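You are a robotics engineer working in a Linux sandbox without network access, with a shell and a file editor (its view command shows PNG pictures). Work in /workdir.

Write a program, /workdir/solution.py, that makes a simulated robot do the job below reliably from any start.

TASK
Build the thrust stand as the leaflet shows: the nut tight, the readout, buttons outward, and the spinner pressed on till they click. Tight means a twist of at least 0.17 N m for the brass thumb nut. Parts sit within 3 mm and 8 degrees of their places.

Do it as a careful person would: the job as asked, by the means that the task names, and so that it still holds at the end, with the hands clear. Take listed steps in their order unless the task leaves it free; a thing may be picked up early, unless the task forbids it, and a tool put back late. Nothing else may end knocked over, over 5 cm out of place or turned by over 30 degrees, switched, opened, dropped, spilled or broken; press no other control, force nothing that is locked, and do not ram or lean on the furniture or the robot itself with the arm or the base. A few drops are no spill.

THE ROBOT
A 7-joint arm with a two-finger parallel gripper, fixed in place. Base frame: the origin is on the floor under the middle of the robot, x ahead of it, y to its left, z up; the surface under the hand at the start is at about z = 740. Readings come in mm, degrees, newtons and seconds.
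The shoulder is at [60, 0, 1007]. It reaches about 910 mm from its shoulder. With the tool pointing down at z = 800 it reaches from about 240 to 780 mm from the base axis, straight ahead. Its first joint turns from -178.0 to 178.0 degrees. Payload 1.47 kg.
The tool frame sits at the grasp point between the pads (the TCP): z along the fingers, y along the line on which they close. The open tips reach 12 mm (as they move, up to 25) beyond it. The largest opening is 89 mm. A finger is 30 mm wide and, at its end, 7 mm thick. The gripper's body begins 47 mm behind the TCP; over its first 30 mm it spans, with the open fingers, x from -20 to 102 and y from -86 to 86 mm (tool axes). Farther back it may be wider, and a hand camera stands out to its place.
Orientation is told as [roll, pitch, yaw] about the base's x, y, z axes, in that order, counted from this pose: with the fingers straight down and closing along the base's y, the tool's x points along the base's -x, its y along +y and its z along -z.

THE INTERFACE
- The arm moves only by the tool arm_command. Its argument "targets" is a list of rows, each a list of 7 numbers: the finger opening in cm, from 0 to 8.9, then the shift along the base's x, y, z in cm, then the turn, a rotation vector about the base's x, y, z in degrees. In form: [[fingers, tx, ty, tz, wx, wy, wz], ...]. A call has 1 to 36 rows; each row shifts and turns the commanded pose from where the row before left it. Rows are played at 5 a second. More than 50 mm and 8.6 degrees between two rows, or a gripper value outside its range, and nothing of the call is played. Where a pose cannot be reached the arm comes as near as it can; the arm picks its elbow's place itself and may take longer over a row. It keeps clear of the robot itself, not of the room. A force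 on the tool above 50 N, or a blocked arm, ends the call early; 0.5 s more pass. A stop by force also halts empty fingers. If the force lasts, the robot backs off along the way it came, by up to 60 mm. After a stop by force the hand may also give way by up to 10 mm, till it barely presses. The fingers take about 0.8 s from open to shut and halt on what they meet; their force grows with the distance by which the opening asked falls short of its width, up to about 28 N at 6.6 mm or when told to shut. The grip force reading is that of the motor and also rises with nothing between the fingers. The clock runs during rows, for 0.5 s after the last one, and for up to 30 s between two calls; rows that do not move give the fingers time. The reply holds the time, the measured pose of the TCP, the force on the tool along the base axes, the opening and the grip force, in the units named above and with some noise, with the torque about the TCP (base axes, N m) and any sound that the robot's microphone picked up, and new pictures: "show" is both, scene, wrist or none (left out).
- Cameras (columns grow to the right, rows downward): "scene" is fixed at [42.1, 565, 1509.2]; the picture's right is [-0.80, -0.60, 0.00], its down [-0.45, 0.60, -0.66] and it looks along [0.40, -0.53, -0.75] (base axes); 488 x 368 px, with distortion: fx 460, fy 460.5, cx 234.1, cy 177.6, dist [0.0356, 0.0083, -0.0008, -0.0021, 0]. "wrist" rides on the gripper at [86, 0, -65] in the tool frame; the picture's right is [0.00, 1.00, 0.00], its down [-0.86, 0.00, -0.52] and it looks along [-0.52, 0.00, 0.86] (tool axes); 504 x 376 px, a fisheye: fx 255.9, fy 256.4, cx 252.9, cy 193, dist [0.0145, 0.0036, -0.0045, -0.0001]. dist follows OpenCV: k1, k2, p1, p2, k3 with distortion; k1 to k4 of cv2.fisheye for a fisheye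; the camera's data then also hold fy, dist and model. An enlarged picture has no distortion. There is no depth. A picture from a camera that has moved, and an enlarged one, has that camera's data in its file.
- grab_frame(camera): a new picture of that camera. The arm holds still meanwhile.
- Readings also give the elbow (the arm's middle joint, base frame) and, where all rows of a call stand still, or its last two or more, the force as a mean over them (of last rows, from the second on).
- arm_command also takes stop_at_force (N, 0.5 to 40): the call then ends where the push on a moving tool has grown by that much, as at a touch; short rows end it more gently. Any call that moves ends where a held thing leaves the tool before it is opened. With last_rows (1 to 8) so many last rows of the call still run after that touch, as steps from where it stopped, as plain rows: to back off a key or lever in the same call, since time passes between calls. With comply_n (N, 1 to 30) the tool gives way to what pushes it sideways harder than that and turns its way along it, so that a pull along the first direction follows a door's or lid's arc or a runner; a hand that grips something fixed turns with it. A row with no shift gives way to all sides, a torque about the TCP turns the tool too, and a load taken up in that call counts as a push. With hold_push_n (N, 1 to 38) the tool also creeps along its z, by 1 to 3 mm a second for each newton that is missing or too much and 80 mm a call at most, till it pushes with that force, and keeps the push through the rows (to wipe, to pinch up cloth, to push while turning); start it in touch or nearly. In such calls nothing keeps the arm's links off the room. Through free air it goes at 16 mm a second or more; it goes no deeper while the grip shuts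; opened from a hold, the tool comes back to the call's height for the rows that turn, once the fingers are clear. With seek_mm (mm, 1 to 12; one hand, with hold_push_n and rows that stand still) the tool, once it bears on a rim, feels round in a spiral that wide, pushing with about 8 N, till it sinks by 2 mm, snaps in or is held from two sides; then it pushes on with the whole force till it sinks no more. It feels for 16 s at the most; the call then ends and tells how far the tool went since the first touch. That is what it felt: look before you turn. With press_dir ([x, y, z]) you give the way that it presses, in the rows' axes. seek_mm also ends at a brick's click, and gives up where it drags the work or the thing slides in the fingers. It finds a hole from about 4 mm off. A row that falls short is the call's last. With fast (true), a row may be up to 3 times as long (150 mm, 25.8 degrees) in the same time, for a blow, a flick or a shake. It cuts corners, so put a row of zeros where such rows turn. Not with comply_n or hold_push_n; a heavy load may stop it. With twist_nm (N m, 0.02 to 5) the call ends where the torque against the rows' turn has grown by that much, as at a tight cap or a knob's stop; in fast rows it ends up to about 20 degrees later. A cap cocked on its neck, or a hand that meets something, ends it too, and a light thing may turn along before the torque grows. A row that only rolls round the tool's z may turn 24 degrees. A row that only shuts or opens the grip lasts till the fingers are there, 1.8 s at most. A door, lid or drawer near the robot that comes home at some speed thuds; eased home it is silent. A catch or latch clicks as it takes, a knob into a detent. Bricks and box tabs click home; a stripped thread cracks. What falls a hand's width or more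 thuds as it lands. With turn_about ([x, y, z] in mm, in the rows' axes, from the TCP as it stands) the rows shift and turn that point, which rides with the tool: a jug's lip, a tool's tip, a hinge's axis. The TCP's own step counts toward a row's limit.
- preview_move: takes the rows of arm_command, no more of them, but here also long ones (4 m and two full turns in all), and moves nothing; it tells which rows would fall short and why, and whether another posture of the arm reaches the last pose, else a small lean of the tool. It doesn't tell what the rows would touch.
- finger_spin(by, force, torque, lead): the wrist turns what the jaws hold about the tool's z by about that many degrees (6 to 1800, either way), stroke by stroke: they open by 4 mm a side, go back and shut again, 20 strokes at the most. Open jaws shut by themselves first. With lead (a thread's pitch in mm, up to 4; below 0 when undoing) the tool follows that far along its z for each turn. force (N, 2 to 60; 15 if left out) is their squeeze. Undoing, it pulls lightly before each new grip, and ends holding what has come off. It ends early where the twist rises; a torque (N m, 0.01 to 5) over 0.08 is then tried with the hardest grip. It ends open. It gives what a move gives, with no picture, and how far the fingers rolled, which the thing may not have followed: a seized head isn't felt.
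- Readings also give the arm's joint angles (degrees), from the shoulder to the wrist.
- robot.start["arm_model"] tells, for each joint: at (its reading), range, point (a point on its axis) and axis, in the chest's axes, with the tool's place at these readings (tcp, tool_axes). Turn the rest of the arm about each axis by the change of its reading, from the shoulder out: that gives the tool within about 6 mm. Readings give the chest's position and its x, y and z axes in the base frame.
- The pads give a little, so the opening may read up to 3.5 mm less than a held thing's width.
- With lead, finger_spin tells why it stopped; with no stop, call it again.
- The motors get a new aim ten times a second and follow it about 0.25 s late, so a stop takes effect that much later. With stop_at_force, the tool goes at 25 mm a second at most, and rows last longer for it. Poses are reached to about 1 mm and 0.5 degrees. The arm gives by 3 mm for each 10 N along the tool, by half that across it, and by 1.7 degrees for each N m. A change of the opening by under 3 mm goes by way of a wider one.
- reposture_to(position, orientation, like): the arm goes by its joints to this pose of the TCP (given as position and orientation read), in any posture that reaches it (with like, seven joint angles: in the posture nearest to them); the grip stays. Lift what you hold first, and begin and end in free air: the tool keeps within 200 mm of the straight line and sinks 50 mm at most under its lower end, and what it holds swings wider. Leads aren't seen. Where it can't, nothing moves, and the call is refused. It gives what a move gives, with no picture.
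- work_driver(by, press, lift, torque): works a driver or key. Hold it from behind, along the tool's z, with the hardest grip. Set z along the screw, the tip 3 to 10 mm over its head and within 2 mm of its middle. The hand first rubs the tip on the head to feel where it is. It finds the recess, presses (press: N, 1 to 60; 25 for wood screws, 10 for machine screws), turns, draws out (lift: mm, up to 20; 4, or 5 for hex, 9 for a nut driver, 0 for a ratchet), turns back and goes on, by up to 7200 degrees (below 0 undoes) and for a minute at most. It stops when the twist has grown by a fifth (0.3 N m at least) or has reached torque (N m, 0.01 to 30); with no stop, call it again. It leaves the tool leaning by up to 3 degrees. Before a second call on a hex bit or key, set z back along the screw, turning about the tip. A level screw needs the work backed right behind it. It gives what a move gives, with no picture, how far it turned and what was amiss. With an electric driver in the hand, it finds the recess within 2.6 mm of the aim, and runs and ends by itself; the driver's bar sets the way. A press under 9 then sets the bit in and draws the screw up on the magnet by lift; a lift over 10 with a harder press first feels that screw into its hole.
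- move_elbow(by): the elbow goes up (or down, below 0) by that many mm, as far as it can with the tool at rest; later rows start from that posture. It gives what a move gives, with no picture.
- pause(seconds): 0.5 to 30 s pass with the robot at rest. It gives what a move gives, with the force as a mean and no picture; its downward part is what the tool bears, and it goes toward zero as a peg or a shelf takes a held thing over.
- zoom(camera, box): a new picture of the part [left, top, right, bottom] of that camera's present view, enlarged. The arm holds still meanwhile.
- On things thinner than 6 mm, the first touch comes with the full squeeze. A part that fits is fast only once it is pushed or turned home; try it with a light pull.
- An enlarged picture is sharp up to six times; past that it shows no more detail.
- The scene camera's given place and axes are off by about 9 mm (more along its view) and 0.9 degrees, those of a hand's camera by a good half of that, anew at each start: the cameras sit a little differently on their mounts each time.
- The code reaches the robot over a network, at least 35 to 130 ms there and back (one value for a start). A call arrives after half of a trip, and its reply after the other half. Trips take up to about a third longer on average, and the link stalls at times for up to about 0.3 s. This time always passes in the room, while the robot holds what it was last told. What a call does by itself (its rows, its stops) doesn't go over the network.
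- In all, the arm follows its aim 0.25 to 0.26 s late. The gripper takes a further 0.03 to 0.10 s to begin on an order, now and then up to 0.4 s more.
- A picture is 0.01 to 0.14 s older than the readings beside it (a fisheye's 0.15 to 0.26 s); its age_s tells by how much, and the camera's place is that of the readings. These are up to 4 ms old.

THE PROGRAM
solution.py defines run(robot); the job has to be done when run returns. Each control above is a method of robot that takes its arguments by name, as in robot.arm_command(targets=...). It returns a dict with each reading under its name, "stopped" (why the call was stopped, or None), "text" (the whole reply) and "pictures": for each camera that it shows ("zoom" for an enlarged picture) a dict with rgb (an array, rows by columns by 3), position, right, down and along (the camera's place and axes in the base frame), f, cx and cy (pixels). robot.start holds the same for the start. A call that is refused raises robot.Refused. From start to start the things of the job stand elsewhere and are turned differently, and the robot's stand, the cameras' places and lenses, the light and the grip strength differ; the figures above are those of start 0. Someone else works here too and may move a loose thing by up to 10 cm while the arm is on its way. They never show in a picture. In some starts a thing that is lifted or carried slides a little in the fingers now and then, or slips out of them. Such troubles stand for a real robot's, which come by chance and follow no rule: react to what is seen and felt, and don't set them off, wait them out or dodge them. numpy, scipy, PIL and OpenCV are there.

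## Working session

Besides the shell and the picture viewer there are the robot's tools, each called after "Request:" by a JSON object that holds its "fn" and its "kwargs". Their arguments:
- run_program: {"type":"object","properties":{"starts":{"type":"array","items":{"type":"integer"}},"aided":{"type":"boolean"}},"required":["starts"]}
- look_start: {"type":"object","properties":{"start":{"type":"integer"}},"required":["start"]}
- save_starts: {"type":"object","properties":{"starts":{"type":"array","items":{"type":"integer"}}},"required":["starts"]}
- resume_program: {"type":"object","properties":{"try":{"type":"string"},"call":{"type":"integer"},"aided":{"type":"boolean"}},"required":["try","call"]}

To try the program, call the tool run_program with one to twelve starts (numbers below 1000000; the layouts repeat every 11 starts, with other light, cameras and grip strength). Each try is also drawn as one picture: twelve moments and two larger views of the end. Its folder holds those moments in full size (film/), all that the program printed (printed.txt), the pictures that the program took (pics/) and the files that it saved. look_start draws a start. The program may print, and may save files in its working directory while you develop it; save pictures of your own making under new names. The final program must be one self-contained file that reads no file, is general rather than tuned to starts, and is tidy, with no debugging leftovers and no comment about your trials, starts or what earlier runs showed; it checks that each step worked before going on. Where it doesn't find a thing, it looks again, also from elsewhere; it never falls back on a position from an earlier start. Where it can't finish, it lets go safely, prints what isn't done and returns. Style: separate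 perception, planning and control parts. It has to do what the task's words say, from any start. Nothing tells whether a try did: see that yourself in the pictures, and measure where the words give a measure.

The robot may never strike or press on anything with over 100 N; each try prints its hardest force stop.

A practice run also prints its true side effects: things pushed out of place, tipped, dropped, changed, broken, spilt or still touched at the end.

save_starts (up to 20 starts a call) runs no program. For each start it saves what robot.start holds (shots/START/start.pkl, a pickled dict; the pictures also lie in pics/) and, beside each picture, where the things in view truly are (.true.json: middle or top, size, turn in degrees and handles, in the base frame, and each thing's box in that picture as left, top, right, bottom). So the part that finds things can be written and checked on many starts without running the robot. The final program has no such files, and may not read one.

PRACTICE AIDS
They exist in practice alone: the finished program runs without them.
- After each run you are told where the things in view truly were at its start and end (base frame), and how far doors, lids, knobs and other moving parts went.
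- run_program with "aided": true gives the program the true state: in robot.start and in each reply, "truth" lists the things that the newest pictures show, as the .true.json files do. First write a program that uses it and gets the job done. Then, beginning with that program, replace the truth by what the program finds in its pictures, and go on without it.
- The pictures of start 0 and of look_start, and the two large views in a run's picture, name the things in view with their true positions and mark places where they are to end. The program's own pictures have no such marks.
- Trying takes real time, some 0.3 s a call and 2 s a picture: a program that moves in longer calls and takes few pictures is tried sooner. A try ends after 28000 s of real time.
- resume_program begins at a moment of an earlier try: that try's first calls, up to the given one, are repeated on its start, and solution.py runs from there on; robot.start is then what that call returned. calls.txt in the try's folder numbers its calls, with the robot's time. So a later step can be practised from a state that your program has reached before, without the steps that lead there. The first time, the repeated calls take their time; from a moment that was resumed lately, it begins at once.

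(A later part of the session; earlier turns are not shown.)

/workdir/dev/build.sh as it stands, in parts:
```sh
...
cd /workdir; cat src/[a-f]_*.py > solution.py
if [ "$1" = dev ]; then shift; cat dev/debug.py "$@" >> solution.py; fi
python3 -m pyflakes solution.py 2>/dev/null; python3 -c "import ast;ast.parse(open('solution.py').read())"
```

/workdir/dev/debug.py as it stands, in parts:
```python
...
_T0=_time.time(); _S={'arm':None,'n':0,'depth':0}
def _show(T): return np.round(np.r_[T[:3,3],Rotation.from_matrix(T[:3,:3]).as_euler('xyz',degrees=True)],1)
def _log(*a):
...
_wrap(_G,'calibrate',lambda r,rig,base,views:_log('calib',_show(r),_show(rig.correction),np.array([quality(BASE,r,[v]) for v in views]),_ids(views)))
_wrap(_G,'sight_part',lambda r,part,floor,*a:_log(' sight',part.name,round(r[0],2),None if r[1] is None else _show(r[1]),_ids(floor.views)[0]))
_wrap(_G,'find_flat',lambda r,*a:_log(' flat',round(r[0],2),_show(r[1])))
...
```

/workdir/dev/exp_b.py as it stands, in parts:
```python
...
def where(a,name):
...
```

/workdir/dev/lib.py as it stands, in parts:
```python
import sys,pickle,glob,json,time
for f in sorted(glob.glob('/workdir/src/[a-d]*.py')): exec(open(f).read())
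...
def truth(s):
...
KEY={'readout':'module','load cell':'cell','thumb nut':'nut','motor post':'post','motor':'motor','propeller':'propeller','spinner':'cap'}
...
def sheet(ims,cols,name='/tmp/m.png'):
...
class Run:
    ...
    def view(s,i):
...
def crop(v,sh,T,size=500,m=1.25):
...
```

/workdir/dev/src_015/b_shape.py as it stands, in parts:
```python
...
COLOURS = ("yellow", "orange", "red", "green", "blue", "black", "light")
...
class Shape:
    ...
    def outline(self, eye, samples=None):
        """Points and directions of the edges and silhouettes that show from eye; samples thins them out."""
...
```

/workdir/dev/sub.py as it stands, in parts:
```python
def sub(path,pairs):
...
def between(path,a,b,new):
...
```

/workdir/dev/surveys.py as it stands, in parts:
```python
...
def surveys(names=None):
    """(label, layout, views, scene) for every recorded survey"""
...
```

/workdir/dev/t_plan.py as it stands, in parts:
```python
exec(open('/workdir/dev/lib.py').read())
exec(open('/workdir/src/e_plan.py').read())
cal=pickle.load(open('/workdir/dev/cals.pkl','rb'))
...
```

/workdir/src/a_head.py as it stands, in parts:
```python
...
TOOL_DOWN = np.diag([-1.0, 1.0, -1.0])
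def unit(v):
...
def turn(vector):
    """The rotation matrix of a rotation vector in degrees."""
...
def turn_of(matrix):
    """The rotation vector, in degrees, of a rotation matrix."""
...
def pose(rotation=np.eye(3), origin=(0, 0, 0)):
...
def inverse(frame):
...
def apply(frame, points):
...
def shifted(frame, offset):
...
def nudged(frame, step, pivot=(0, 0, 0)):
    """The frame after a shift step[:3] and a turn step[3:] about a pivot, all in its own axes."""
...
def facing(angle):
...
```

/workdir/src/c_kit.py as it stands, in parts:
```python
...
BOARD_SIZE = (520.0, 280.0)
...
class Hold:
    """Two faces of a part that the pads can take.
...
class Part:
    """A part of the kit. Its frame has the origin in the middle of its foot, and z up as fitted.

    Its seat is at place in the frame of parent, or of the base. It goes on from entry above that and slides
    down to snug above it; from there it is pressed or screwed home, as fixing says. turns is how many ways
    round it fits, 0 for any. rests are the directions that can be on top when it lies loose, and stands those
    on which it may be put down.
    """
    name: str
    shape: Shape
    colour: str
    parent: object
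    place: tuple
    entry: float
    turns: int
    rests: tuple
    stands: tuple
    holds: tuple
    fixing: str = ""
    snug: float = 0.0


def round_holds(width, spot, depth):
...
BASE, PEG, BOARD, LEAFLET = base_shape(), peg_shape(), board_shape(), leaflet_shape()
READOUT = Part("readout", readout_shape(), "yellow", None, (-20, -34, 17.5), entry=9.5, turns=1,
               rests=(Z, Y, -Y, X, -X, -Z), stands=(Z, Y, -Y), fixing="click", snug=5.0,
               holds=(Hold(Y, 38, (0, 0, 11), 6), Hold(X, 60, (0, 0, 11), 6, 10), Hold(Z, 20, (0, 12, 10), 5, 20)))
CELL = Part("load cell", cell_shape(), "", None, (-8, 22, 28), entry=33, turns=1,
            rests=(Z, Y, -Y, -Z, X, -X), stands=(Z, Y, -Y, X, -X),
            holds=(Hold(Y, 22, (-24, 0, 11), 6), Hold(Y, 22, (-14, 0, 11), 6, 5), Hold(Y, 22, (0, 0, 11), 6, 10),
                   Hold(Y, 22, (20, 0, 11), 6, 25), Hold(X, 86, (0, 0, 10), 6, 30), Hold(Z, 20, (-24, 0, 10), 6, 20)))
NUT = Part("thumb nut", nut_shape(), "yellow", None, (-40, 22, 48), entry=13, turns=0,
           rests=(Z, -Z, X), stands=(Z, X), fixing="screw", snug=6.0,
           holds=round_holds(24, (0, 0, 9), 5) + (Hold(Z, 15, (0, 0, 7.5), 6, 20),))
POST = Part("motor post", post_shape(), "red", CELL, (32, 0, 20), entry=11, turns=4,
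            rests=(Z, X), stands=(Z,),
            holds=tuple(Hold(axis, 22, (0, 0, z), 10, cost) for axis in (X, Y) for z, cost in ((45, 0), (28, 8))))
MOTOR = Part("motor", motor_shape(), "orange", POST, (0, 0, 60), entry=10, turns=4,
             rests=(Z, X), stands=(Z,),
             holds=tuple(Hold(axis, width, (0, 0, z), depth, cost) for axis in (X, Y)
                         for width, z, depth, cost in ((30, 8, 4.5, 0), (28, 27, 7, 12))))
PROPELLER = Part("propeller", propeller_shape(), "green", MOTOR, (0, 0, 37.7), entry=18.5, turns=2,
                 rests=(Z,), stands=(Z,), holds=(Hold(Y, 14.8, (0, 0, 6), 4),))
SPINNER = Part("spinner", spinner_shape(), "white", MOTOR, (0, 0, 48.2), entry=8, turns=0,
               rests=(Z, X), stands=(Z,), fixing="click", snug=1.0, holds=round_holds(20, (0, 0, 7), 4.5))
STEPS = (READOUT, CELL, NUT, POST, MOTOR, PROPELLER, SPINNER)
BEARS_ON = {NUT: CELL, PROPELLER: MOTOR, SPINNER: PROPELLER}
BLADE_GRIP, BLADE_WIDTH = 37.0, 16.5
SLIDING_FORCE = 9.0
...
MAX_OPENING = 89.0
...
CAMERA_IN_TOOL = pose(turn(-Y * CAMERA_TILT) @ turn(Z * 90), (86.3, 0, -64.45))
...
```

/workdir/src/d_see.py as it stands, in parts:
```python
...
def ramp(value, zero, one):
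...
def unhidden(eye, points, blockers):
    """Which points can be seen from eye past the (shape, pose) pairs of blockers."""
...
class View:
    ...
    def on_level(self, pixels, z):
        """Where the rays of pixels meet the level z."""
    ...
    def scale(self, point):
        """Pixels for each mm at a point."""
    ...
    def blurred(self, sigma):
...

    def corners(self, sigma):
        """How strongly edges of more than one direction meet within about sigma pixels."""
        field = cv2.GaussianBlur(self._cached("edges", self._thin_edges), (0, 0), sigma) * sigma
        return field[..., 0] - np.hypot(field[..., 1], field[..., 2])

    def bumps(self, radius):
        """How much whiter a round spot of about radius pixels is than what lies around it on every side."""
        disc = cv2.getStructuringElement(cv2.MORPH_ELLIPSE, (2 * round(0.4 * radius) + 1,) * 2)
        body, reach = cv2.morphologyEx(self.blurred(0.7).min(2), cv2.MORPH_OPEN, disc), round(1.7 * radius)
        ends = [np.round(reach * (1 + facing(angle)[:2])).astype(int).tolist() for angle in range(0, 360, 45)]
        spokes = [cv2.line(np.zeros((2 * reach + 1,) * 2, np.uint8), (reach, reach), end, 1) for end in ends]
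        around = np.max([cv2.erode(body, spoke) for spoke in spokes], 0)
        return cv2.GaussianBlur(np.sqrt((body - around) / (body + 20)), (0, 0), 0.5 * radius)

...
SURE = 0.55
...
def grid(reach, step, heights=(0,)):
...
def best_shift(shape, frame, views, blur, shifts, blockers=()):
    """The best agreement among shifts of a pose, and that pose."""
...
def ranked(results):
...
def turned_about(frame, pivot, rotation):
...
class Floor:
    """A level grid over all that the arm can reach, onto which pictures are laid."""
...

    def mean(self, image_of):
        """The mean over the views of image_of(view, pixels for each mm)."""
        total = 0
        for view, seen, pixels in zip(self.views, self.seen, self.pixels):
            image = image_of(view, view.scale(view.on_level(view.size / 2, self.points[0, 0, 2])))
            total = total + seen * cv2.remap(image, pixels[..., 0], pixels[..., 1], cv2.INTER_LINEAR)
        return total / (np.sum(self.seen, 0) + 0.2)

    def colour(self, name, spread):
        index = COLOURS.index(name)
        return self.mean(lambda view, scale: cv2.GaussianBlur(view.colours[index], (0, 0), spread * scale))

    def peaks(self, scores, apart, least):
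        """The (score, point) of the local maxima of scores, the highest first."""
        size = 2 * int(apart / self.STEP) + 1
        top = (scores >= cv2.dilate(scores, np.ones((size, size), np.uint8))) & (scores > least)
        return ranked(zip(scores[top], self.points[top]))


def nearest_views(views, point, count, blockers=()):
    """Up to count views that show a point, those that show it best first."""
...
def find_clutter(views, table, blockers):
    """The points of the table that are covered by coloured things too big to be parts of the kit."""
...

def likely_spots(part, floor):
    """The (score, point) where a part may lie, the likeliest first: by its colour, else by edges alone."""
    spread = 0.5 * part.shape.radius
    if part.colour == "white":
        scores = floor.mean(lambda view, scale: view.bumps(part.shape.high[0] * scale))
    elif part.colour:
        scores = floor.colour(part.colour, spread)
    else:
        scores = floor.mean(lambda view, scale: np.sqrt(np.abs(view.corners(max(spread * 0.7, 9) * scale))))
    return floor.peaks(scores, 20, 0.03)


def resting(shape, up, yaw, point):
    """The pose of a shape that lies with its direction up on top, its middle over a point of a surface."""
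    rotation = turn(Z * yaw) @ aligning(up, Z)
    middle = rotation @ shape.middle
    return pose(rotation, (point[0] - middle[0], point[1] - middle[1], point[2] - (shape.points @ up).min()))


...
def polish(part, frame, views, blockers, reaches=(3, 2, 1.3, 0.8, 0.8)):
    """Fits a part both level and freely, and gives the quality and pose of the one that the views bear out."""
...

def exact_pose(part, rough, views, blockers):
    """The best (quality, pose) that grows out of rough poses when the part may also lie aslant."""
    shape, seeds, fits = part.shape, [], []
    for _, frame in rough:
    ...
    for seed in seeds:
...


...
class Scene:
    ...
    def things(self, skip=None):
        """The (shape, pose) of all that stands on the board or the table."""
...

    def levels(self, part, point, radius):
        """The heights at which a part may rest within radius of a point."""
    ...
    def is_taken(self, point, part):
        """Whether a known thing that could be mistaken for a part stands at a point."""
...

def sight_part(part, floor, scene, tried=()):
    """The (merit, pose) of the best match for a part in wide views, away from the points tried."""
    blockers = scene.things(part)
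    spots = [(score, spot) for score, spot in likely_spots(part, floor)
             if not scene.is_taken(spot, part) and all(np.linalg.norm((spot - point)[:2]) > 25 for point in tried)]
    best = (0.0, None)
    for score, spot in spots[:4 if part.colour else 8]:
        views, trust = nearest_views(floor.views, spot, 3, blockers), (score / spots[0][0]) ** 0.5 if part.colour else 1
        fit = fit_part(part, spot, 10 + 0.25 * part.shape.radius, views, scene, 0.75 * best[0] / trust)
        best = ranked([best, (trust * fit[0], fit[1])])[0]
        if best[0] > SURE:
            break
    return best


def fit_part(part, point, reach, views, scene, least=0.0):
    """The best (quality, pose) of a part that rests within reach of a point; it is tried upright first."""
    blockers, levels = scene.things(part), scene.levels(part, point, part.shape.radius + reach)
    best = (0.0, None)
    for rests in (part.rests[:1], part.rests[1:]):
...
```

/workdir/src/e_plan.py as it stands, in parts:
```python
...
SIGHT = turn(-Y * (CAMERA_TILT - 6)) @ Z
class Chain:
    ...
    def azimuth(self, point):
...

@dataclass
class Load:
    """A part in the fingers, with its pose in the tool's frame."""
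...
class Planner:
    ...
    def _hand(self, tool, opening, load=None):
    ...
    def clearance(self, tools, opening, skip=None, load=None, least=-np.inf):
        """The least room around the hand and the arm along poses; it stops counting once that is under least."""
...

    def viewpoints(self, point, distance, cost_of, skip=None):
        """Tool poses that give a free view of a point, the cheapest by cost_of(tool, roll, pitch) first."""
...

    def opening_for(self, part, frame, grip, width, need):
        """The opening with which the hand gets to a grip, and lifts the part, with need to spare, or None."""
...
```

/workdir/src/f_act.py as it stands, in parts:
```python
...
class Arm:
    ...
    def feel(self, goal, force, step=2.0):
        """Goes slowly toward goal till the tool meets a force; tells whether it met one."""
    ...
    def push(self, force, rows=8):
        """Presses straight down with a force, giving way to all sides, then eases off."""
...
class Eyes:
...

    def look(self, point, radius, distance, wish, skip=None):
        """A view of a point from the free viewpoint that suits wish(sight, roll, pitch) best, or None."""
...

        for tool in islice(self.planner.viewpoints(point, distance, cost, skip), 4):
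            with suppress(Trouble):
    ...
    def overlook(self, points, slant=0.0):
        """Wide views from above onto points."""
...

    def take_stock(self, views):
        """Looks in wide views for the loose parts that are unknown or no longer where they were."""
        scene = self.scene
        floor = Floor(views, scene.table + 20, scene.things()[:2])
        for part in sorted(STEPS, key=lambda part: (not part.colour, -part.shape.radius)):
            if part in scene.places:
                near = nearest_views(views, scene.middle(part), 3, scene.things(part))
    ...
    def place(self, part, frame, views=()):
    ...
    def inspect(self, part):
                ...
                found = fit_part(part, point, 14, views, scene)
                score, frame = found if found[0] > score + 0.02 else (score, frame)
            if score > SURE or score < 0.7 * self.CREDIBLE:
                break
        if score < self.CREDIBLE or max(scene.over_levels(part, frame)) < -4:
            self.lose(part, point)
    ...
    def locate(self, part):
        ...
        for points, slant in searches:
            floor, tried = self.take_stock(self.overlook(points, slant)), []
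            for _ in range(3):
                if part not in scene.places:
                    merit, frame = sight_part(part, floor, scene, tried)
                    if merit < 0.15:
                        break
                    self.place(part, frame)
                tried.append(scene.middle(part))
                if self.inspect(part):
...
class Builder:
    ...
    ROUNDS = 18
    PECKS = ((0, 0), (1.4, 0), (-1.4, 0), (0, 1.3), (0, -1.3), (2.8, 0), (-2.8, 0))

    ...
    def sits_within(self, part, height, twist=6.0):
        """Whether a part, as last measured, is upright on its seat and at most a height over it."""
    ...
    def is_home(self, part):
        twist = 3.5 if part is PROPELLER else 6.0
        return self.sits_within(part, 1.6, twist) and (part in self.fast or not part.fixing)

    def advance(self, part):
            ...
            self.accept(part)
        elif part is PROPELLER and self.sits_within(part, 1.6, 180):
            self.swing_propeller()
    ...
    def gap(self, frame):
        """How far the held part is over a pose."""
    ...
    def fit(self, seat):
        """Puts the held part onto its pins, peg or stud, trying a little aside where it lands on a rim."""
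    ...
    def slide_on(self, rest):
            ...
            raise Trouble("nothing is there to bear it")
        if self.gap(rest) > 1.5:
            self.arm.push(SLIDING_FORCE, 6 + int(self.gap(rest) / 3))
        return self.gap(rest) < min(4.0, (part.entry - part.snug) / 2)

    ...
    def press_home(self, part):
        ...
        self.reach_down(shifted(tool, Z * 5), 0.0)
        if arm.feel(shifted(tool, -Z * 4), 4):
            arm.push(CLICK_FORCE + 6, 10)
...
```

View /tmp/m.png

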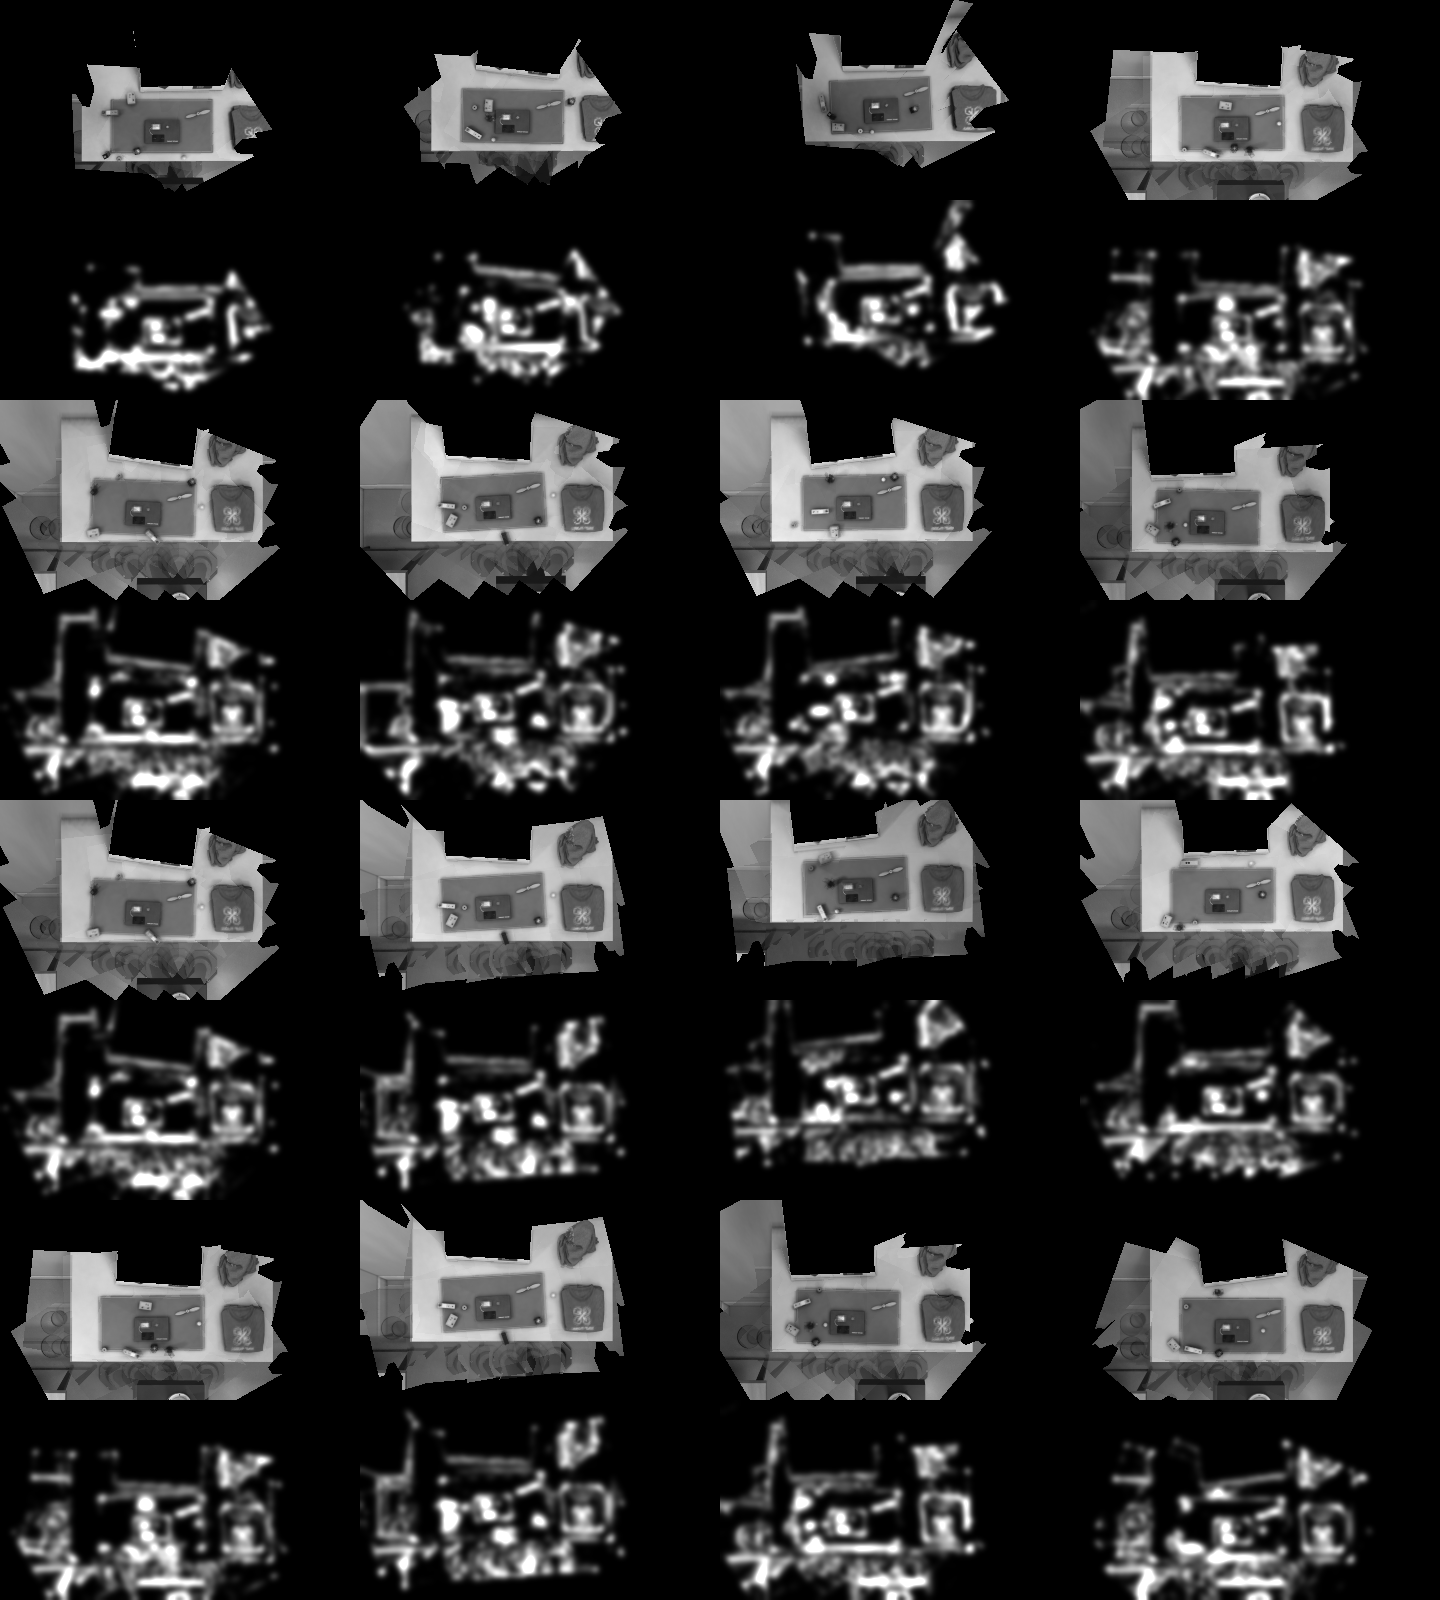

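```bash
cd /workdir; cat > /tmp/t.py <<'E'
exec(open('/workdir/dev/surveys.py').read())
def bars(floor,length,width):
    cover=np.sum(floor.seen,0)
    grey=floor.mean(lambda v,sc_:cv2.GaussianBlur(v.rgb[...,1],(0,0),1.5*sc_))*(cover+.2)/np.maximum(cover,1)
    gx,gy=np.gradient(np.log(grey+20).astype(np.float32))
    ok=cv2.erode((cover>0).astype(np.uint8),np.ones((3,3)))
    best=0
    for angle in range(0,180,10):
        along,across=facing(angle)[:2],facing(angle+90)[:2]; total=1
        for normal,run,out,span in ((across,along,width/2,length/2),(along,across,length/2,width/2-4)):
            slope=np.abs(gx*normal[0]+gy*normal[1])-0.5*np.abs(gx*run[0]+gy*run[1])
            edge=(np.sqrt(ramp(slope,0,CAP))*ok).astype(np.float32)
            for side in (1,-1):
                k=np.zeros((25,25),np.float32)
                ends=[np.round(16*(12+(side*out*normal+e*span*run)[::-1]/floor.STEP)).astype(int).tolist() for e in (1,-1)]
                cv2.line(k,*ends,1,1,8,4)
                total=total*cv2.filter2D(edge,-1,k/k.sum()).clip(0)
        best=np.maximum(best,total)
    return np.float32(best**.5)
ims=[];CAP=0.08
for name,s,views,sc in surveys():
    th=truth(s); floor=Floor(views,sc.table+24,[t for t in sc.things() if t[0] is LEAFLET])
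    t0=time.time()
    sco=bars(floor,86,21)
    out=np.linalg.norm(np.maximum(np.abs(apply(inverse(sc.board),floor.points)[...,:2])-np.divide(BOARD_SIZE,2),0),axis=-1)
    sco=np.float32(sco/(1+(out/200)**2))
    sp=floor.peaks(sco,25,0.01)
    others=[np.array(th[k]['centre']) for k in KEY.values() if k!='cell' and k!='cap']
    def free(p):
        l=apply(inverse(sc.base),p)
        return all(np.linalg.norm((p-o)[:2])>20 for o in others) and not (abs(l[0])<95 and abs(l[1])<70) and not (sc.clutter is not None and sc.clutter.query(p[:2])[0]<10)
    sp=[(a,p) for a,p in sp if free(p)]
    d=[np.linalg.norm((p-th['cell']['centre'])[:2]) for a,p in sp]; k=int(np.argmin(d))
    print(name,'rank',k,'dist',round(d[k]),'score',round(float(sp[k][0]),3),[(round(float(a),3),*p[:2].astype(int).tolist()) for a,p in sp[:4]],round(time.time()-t0,1))
E
OMP_NUM_THREADS=1 python3 /tmp/t.py 2>&1 | grep -v -i "gimbal\|def show"
```

```text
008_start10 rank 0 dist 4 score 0.8 [(0.8, 535, 350), (0.668, 305, 385), (0.654, 320, 230), (0.639, 540, -125)] 0.5
008_start5 rank 0 dist 16 score 0.777 [(0.777, 440, 315), (0.668, 540, 245), (0.658, 610, -130), (0.644, 295, 270)] 0.6
008_start9 rank 1 dist 26 score 0.667 [(0.814, 530, 355), (0.667, 580, 360), (0.656, 465, 95), (0.646, 525, -250)] 0.6
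013_start0 rank 0 dist 21 score 0.844 [(0.844, 350, 235), (0.735, 335, 180), (0.721, 355, 85), (0.72, 330, 40)] 0.7
015_start1 rank 0 dist 4 score 0.799 [(0.799, 410, 130), (0.694, 625, -35), (0.689, 445, 165), (0.68, 660, 420)] 0.7
015_start2 rank 0 dist 3 score 0.831 [(0.831, 570, 465), (0.657, 525, 480), (0.593, 475, 455), (0.555, 490, 410)] 0.8
015_start3 rank 0 dist 2 score 0.937 [(0.937, 540, 395), (0.746, 705, 45), (0.611, 685, 5), (0.605, 455, 290)] 0.8
015_start4 rank 0 dist 4 score 0.909 [(0.909, 580, 485), (0.698, 520, 515), (0.679, 575, 40), (0.62, 290, 455)] 0.8
016_start1 rank 0 dist 4 score 0.796 [(0.796, 410, 130), (0.663, 665, 420), (0.659, 445, 165), (0.607, 625, -35)] 0.7
016_start2 rank 0 dist 6 score 0.778 [(0.778, 570, 470), (0.705, 525, 480), (0.581, 350, 430), (0.568, 670, 25)] 0.7
016_start6 rank 0 dist 2 score 0.93 [(0.93, 530, 385), (0.64, 785, 440), (0.615, 750, 10), (0.605, 670, 320)] 0.8
016_start7 rank 0 dist 9 score 0.752 [(0.752, 780, 355), (0.715, 470, 340), (0.618, 435, 405), (0.574, 435, 375)] 0.7
018_start0 rank 0 dist 21 score 0.826 [(0.826, 350, 235), (0.743, 335, 180), (0.719, 355, 85), (0.654, 375, 145)] 0.8
018_start2 rank 0 dist 6 score 0.751 [(0.751, 570, 470), (0.695, 525, 480), (0.569, 665, 20), (0.567, 355, 440)] 0.7
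018_start4 rank 0 dist 4 score 0.934 [(0.934, 580, 485), (0.734, 515, 515), (0.664, 575, 40), (0.625, 465, 480)] 0.8
018_start8 rank 0 dist 2 score 0.877 [(0.877, 350, 330), (0.644, 330, 235), (0.634, 360, 410), (0.632, 355, 175)] 0.8
```

```bash
cd /workdir; cat > /tmp/t.py <<'E'
exec(open('/workdir/dev/lib.py').read())
R=Run('018_start2'); T=pose(Rotation.from_euler('xyz',[4.6,-15.7,38.6],degrees=True).as_matrix(),(522.9,409.1,756.6))
vs=[R.view(i) for i in (152,156,177,181,277,281)]
sheet([crop(v,PROPELLER.shape,T,480,1.2) for v in vs],3)
E
OMP_NUM_THREADS=1 python3 /tmp/t.py 2>&1 | grep -v -i "gimbal\|def show"
```

```text
(no output)
```

View /tmp/m.png

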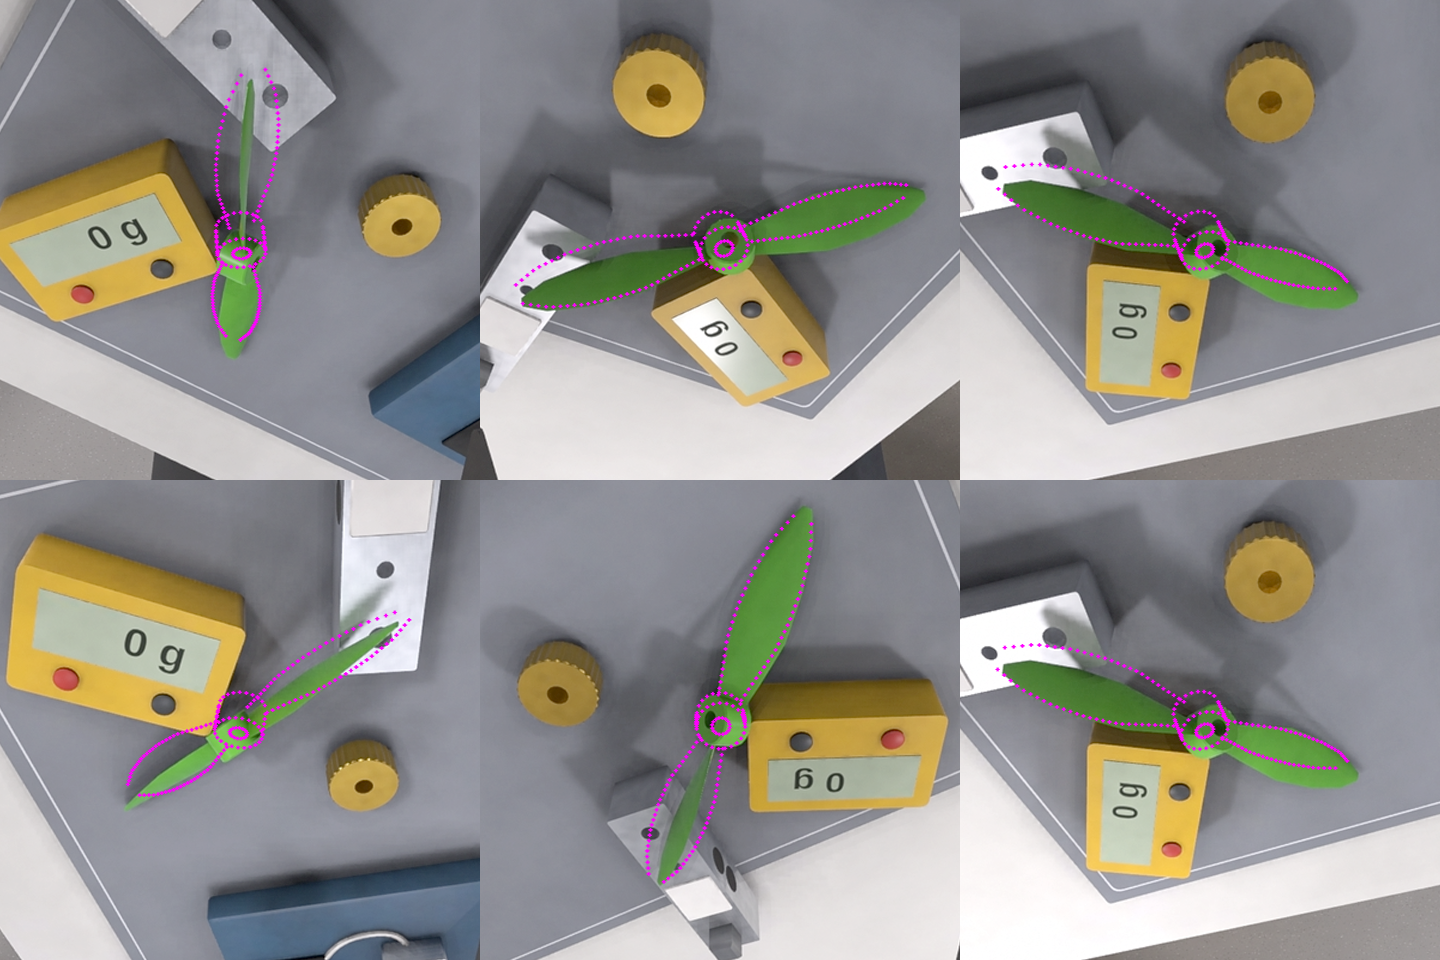

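```bash
cd /workdir; cp -r src dev/src_016; python3 - <<'E'
exec(open('dev/sub.py').read())
p='src/d_see.py'
between(p,"    def corners(self, sigma):","    def bumps(","")
between(p,"    def mean(self, image_of):","    def colour(self, name, spread):",'''    def mean(self, image_of, doubt=0.2):
        """The mean over the views of image_of(view, pixels for each mm); doubt lowers it where few views see."""
        total = 0
        for view, seen, pixels in zip(self.views, self.seen, self.pixels):
            image = image_of(view, view.scale(view.on_level(view.size / 2, self.points[0, 0, 2])))
            total = total + seen * cv2.remap(image, pixels[..., 0], pixels[..., 1], cv2.INTER_LINEAR)
        return np.float32(total / (np.sum(self.seen, 0) + doubt))

''')
sub(p,[('''    def peaks(self, scores, apart, least):''','''    def bars(self, length, width):
        """How clearly all four sides of a bar of that size show around each point, whichever way it lies."""
        grey = self.mean(lambda view, scale: view.blurred(1.5 * scale)[..., 1], doubt=1e-3)
        slopes = np.dstack(np.gradient(np.log(grey + 20)))
        slopes *= cv2.erode(np.uint8(np.any(self.seen, 0)), np.ones((3, 3)))[..., None]
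        best = 0
        for angle in range(0, 180, 10):
            along, across, support = facing(angle)[:2], facing(angle + 90)[:2], 1
            for normal, run, out, span in ((across, along, width, length), (along, across, length, width - 8)):
                edges = np.float32(np.sqrt(ramp(np.abs(slopes @ normal) - 0.5 * np.abs(slopes @ run), 0, 0.08)))
                for side in (out * normal, -out * normal):
                    ends = 12 + (side + np.outer((1, -1), span * run))[:, ::-1] / (2 * self.STEP)
                    line = cv2.line(np.zeros((25, 25)), *np.int32(np.round(16 * ends)).tolist(), 1, shift=4)
                    support = support * cv2.filter2D(edges, -1, line / line.sum()).clip(0)
            best = np.maximum(best, support)
        return np.sqrt(best)

    def peaks(self, scores, apart, least):'''),
('''        size = 2 * int(apart / self.STEP) + 1
''','''        scores, size = np.float32(scores), 2 * int(apart / self.STEP) + 1
''')])
between(p,"def likely_spots(part, floor):","def resting(",'''def likely_spots(part, floor, scene):
    """The (score, point) where a part may lie, the likeliest first: by its colour, else by its outline."""
    size = part.shape.high - part.shape.low
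    if part.colour == "white":
        scores = floor.mean(lambda view, scale: view.bumps(size[0] / 2 * scale))
    elif part.colour:
        scores = floor.colour(part.colour, 0.5 * part.shape.radius)
    else:
        scores = floor.bars(size[0], size[1] - 1)
    return floor.peaks(scores * scene.plausibility(floor.points), 20, 0.03)


''')
between(p,"def exact_pose(part, rough, views, blockers):","@dataclass\nclass Scene",'''def best_lean(shape, frame, views, blockers):
    """The best (agreement, pose) that is reached by leaning and shifting a pose step by step."""
    blur = float(np.clip(shape.radius / 15, 1, 1.5))
    shifts = grid(3.5 * blur, 1.2 * blur, np.arange(-3, 4) * 1.2 * blur)
    best = (0.0, frame)
    for _ in range(3):
        leans = [turned_about(best[1], apply(best[1], shape.middle), turn(lean)) for lean in grid(12, 12)]
        before, best = best, ranked(best_shift(shape, lean, views, blur, shifts, blockers) for lean in leans)[0]
        if best[0] < 1.05 * before[0] or np.allclose(best[1][:3, :3], before[1][:3, :3]):
            break
    return best


def exact_pose(part, rough, views, blockers):
    """The best (quality, pose) that grows out of rough poses when the part may also lie aslant."""
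    seeds = []
    for _, frame in rough:
        if len(seeds) < 4 and all(np.linalg.norm(turn_of(frame[:3, :3] @ s[:3, :3].T)) > 25 for s in seeds):
            seeds.append(frame)
    fits = ranked(best_lean(part.shape, seed, views, blockers) for seed in seeds)
    return ranked(polish(part, frame, views, blockers) for score, frame in fits if score >= 0.75 * fits[0][0])[0]


def right_way_round(part, fit, views, blockers):
    """The best (quality, pose) among a fit and its half turns, for a part whose body looks alike both ways."""
    if part.core is None:
        return fit
    twins = [polish(part, nudged(fit[1], np.r_[0, 0, 0, 180 * axis], part.core * Z), views, blockers, (2, 1.3, 0.8))
             for axis in (X, Y, Z)[:1 if part.turns != 1 else 3]]
    return ranked([fit] + [(score - 0.01, frame) for score, frame in twins])[0]


''')
sub(p,[('''    def levels(self, part, point, radius):''','''    def plausibility(self, points):
        """How likely a loose part is to lie at points: less so on the base, and far from the board."""
        beyond = np.abs(apply(inverse(self.board), points)[..., :2]) - np.divide(BOARD_SIZE, 2)
        on_base = (np.abs(apply(inverse(self.base), points)[..., :2]) < BASE.high[:2]).all(-1)
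        return np.where(on_base, 0.7, 1) / (1 + (np.linalg.norm(beyond.clip(0), axis=-1) / 200) ** 2)

    def levels(self, part, point, radius):''')])
between(p,"def sight_part(part, floor, scene, tried=()):","def fit_part(",'''def sight_part(part, floor, scene, tried=()):
    """The (merit, pose) of the best match for a part in wide views, away from the points tried."""
    def is_new(point):
        return all(np.linalg.norm((point - other)[:2]) > 15 + 0.3 * part.shape.radius for other in tried)

    spots = (found for found in likely_spots(part, floor, scene) if is_new(found[1]))
    spots = list(islice((found for found in spots if not scene.is_taken(found[1], part)), 4))
    best = (0.0, None)
    for score, spot in spots:
        views, trust = nearest_views(floor.views, spot, 3, scene.things(part)), np.sqrt(score / spots[0][0])
        merit, frame = fit_part(part, spot, 10 + 0.35 * part.shape.radius, views, scene, 0.75 * best[0] / trust)
        if trust * merit > best[0] and is_new(apply(frame, part.shape.middle)):
            best = trust * merit, frame
        if best[0] > SURE:
            break
    return best


''')
p='src/c_kit.py'
sub(p,[('''    round it fits, 0 for any. rests are the directions that can be on top when it lies loose, and stands those
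    on which it may be put down.
''','''    round it fits, 0 for any. rests are the directions that can be on top when it lies loose, and stands those
    on which it may be put down. core is the height of the middle of a body that looks alike upside down.
'''),("    snug: float = 0.0\n","    snug: float = 0.0\n    core: float = None\n"),
('fixing="click", snug=5.0,','fixing="click", snug=5.0, core=10.0,'),
("stands=(Z, Y, -Y, X, -X),\n","stands=(Z, Y, -Y, X, -X), core=10.0,\n"),
('fixing="screw", snug=6.0,','fixing="screw", snug=6.0, core=9.5,'),
("            rests=(Z, X), stands=(Z,),\n            holds=tuple(Hold(axis, 22","            rests=(Z, X), stands=(Z,), core=30.0,\n            holds=tuple(Hold(axis, 22"),
("rests=(Z,), stands=(Z,), holds=(Hold(Y, 14.8, (0, 0, 6), 4),))","rests=(Z, Y, unit(Z + Y), unit(Z - Y)), stands=(Z,), holds=(Hold(Y, 14.8, (0, 0, 6), 4),))"),
("BEARS_ON = {NUT: CELL, PROPELLER: MOTOR, SPINNER: PROPELLER}","BEARS_ON = {NUT: CELL, SPINNER: PROPELLER}")])
p='src/e_plan.py'
between(p,"    def viewpoints(","    def opening_for(",'''    def viewpoints(self, point, distance, cost_of, part=None):
        """Tool poses that give a view of a point, or of a part there; the cheapest by cost_of(tool, roll, pitch) first."""
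        wanted, options = point + grid(10, 10), []
        if part:
            wanted = apply(self.scene.places[part], part.shape.points[::len(part.shape.points) // 25])
        for roll, pitch, farther in product(range(20, 341, 20), (25, 12, 0, -12, -25), (0, 50, 110)):
            rotation = turn(Z * (self.chain.azimuth(point) - roll)) @ turn(Y * pitch) @ TOOL_DOWN
            tool = pose(rotation, point - rotation @ ((distance + farther) * SIGHT + CAMERA_IN_TOOL[:3, 3]))
            hidden = 1 - unhidden((tool @ CAMERA_IN_TOOL)[:3, 3], wanted, self.scene.things(part)).mean()
            if hidden < 0.7:
                options.append((-cost_of(tool, roll, pitch) - 2 * farther - 250 * hidden, tool))
        for _, tool in ranked(options):
            lowest = self._hand(tool, MAX_OPENING)[0][:, 2].min()
            if lowest > self.scene.table + self.scene.headroom - 10 and self.clearance([tool], MAX_OPENING, least=16) >= 16:
                yield tool

''')
p='src/f_act.py'
sub(p,[("def look(self, point, radius, distance, wish, skip=None):","def look(self, point, radius, distance, wish, part=None):"),
("distance, cost, skip), 4):","distance, cost, part), 4):"),
('''    def take_stock(self, views):
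        """Looks in wide views for the loose parts that are unknown or no longer where they were."""
        scene = self.scene
        floor = Floor(views, scene.table + 20, scene.things()[:2])
        for part in sorted(STEPS, key=lambda part: (not part.colour, -part.shape.radius)):
''','''    def take_stock(self, views, skip=None):
        """Looks in wide views for the loose parts that are unknown or no longer where they were."""
        scene = self.scene
        floor = Floor(views, scene.table + 23, [thing for thing in scene.things() if thing[0] is LEAFLET])
        for part in sorted(set(STEPS) - {skip}, key=lambda part: (part.colour not in COLOURS, -part.shape.radius)):
'''),
("floor, tried = self.take_stock(self.overlook(points, slant)), []","floor, tried = self.take_stock(self.overlook(points, slant), part), []"),
('''                if part not in scene.places:
                    merit, frame = sight_part(part, floor, scene, tried)
                    if merit < 0.15:
                        break
                    self.place(part, frame)
''','''                merit, frame = sight_part(part, floor, scene, tried)
                if merit < 0.15:
                    break
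                self.place(part, frame)
'''),
('''                score, frame = found if found[0] > score + 0.02 else (score, frame)
''','''                score, frame = found if found[0] > score + 0.02 else (score, frame)
            if part not in scene.fitted:
                score, frame = right_way_round(part, (score, frame), views, scene.things(part))
'''),
("    PECKS = ((0, 0), (1.4, 0), (-1.4, 0), (0, 1.3), (0, -1.3), (2.8, 0), (-2.8, 0))",
 "    PECKS = ((0, 0), (0.8, 0), (-0.8, 0), (0, 0.9), (0, -0.9), (1.8, 0.5), (-1.8, -0.5), (-1, 1.6), (1, -1.6))"),
("return self.sits_within(part, 1.6, twist) and","return self.sits_within(part, 2.4, twist) and"),
("self.sits_within(part, 1.6, 180)","self.sits_within(part, 2.4, 180)"),
('''        if self.gap(rest) > 1.5:
            self.arm.push(SLIDING_FORCE, 6 + int(self.gap(rest) / 3))
''','''        before = np.inf
        while 1.5 < self.gap(rest) < before - 2.5:
            before = self.gap(rest)
            self.arm.push(SLIDING_FORCE, 6 + int(before / 3))
'''),
("if arm.feel(shifted(tool, -Z * 4), 4):","if arm.feel(shifted(tool, -Z * 8), 3, step=1):"),
])
sub('dev/debug.py',[("'sight_part',lambda r,part,floor,*a:","'sight_part',lambda r,part,floor,*a,**k:"),
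("def _show(T): return","import warnings; warnings.simplefilter('ignore',UserWarning)\ndef _show(T): return")])
sub('dev/lib.py',[("import sys,pickle,glob,json,time","import sys,pickle,glob,json,time,warnings; warnings.simplefilter('ignore',UserWarning)")])
E
cat > dev/t_sight.py <<'E'
exec(open('/workdir/dev/surveys.py').read())
cv2.setNumThreads(1)
for name,s,views,scene in surveys(sys.argv[1:]):
    th=truth(s); t0=time.time()
    if scene.clutter is None: scene.clutter=find_clutter(views,scene.table,scene.things())
    floor=Floor(views,scene.table+23,[t for t in scene.things() if t[0] is LEAFLET]); line=name+' '
    for part in sorted(STEPS,key=lambda p:(p.colour not in COLOURS,-p.shape.radius)):
        t1=time.time(); q,T=sight_part(part,floor,scene)
        if T is None: line+='| NONE'; continue
        if q>.25: scene.places[part]=T
        d=np.linalg.norm(apply(T,part.shape.middle)-th[KEY[part.name]]['centre'])
        line+=f'| {KEY[part.name][:4]} {q:.2f} {d:.0f}{"!!!" if d>12 else ""} {"" if T[2,2]>.9 else "LY"} {time.time()-t1:.0f}s'
    print(line,round(time.time()-t0,1),flush=True)
E
sh dev/build.sh dev; (OMP_NUM_THREADS=1 timeout 560 python3 dev/t_sight.py 008 013 015 > /tmp/a.txt 2>&1 &); OMP_NUM_THREADS=1 timeout 560 python3 dev/t_sight.py 016 018; cat /tmp/a.txt
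```

```text
016_start1 | prop 0.65 1  3s| post 0.52 4  3s| modu 0.54 3 LY 14s| moto 0.46 2  4s| nut 0.59 2  1s| cell 0.47 4  27s| cap 0.40 5  8s 59.8
016_start2 | prop 0.62 3  3s| post 0.63 2 LY 4s| modu 0.55 2  3s| moto 0.43 1  3s| nut 0.71 1  0s| cell 0.53 1  27s| cap 0.49 2  6s 47.8
016_start6 | prop 0.67 2  3s| post 0.65 1  1s| modu 0.60 2 LY 9s| moto 0.46 1  4s| nut 0.57 1  1s| cell 0.47 2  24s| cap 0.66 2  1s 42.3
016_start7 | prop 0.64 1  3s| post 0.60 2  1s| modu 0.61 0  2s| moto 0.46 2  3s| nut 0.55 2  0s| cell 0.54 9 LY 27s| cap 0.43 4  8s 44.8
018_start0 | prop 0.60 8  2s| post 0.68 3  1s| modu 0.65 1  3s| moto 0.50 2  3s| nut 0.60 1  1s| cell 0.52 4  20s| cap 0.47 1 LY 5s 36.0
018_start2 | prop 0.68 1  2s| post 0.64 2 LY 3s| modu 0.59 2  2s| moto 0.48 1  3s| nut 0.68 1  0s| cell 0.55 1  23s| cap 0.44 4  7s 41.6
018_start4 | prop 0.73 1  3s| post 0.62 1  1s| modu 0.78 1  2s| moto 0.53 2  3s| nut 0.72 1  0s| cell 0.61 1  3s| cap 0.52 1  3s 15.0
018_start8 | prop 0.71 1  3s| post 0.63 2  1s| modu 0.58 2 LY 6s| moto 0.47 2  3s| nut 0.67 1  0s| cell 0.59 2  3s| cap 0.58 2 LY 1s 17.8
008_start10 | prop 0.71 2  2s| post 0.62 5  1s| modu 0.61 1  2s| moto 0.46 1  4s| nut 0.66 11  1s| cell 0.49 213!!! LY 26s| cap 0.45 443!!!  6s 43.8
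008_start5 | prop 0.70 2  2s| post 0.55 2  2s| modu 0.57 2  3s| moto 0.34 2  4s| nut 0.69 2  0s| cell 0.60 1  3s| cap 0.70 1  1s 16.1
008_start9 | prop 0.66 3  3s| post 0.42 2  2s| modu 0.42 0  11s| moto 0.34 6  3s| nut 0.65 1  1s| cell 0.54 77!!! LY 18s| cap 0.63 3  3s 41.1
013_start0 | prop 0.65 5  3s| post 0.66 2  1s| modu 0.65 1  3s| moto 0.52 2  3s| nut 0.59 1  1s| cell 0.53 3  25s| cap 0.52 1 LY 4s 41.3
015_start1 | prop 0.70 1  2s| post 0.58 2  1s| modu 0.61 2  2s| moto 0.46 1  3s| nut 0.64 2  0s| cell 0.51 2  21s| cap 0.46 5  7s 38.5
015_start2 | prop 0.74 1  2s| post 0.66 2 LY 4s| modu 0.59 2  2s| moto 0.48 1  3s| nut 0.69 2  0s| cell 0.48 2  18s| cap 0.41 3  7s 36.7
015_start3 | prop 0.73 2  2s| post 0.54 2  2s| modu 0.69 1  2s| moto 0.46 2  3s| nut 0.70 1  0s| cell 0.53 2  19s| cap 0.60 3  1s 29.7
015_start4 | prop 0.72 1  2s| post 0.62 2  1s| modu 0.74 1  3s| moto 0.50 1  3s| nut 0.69 2  0s| cell 0.61 2  3s| cap 0.45 1  5s 18.5
```

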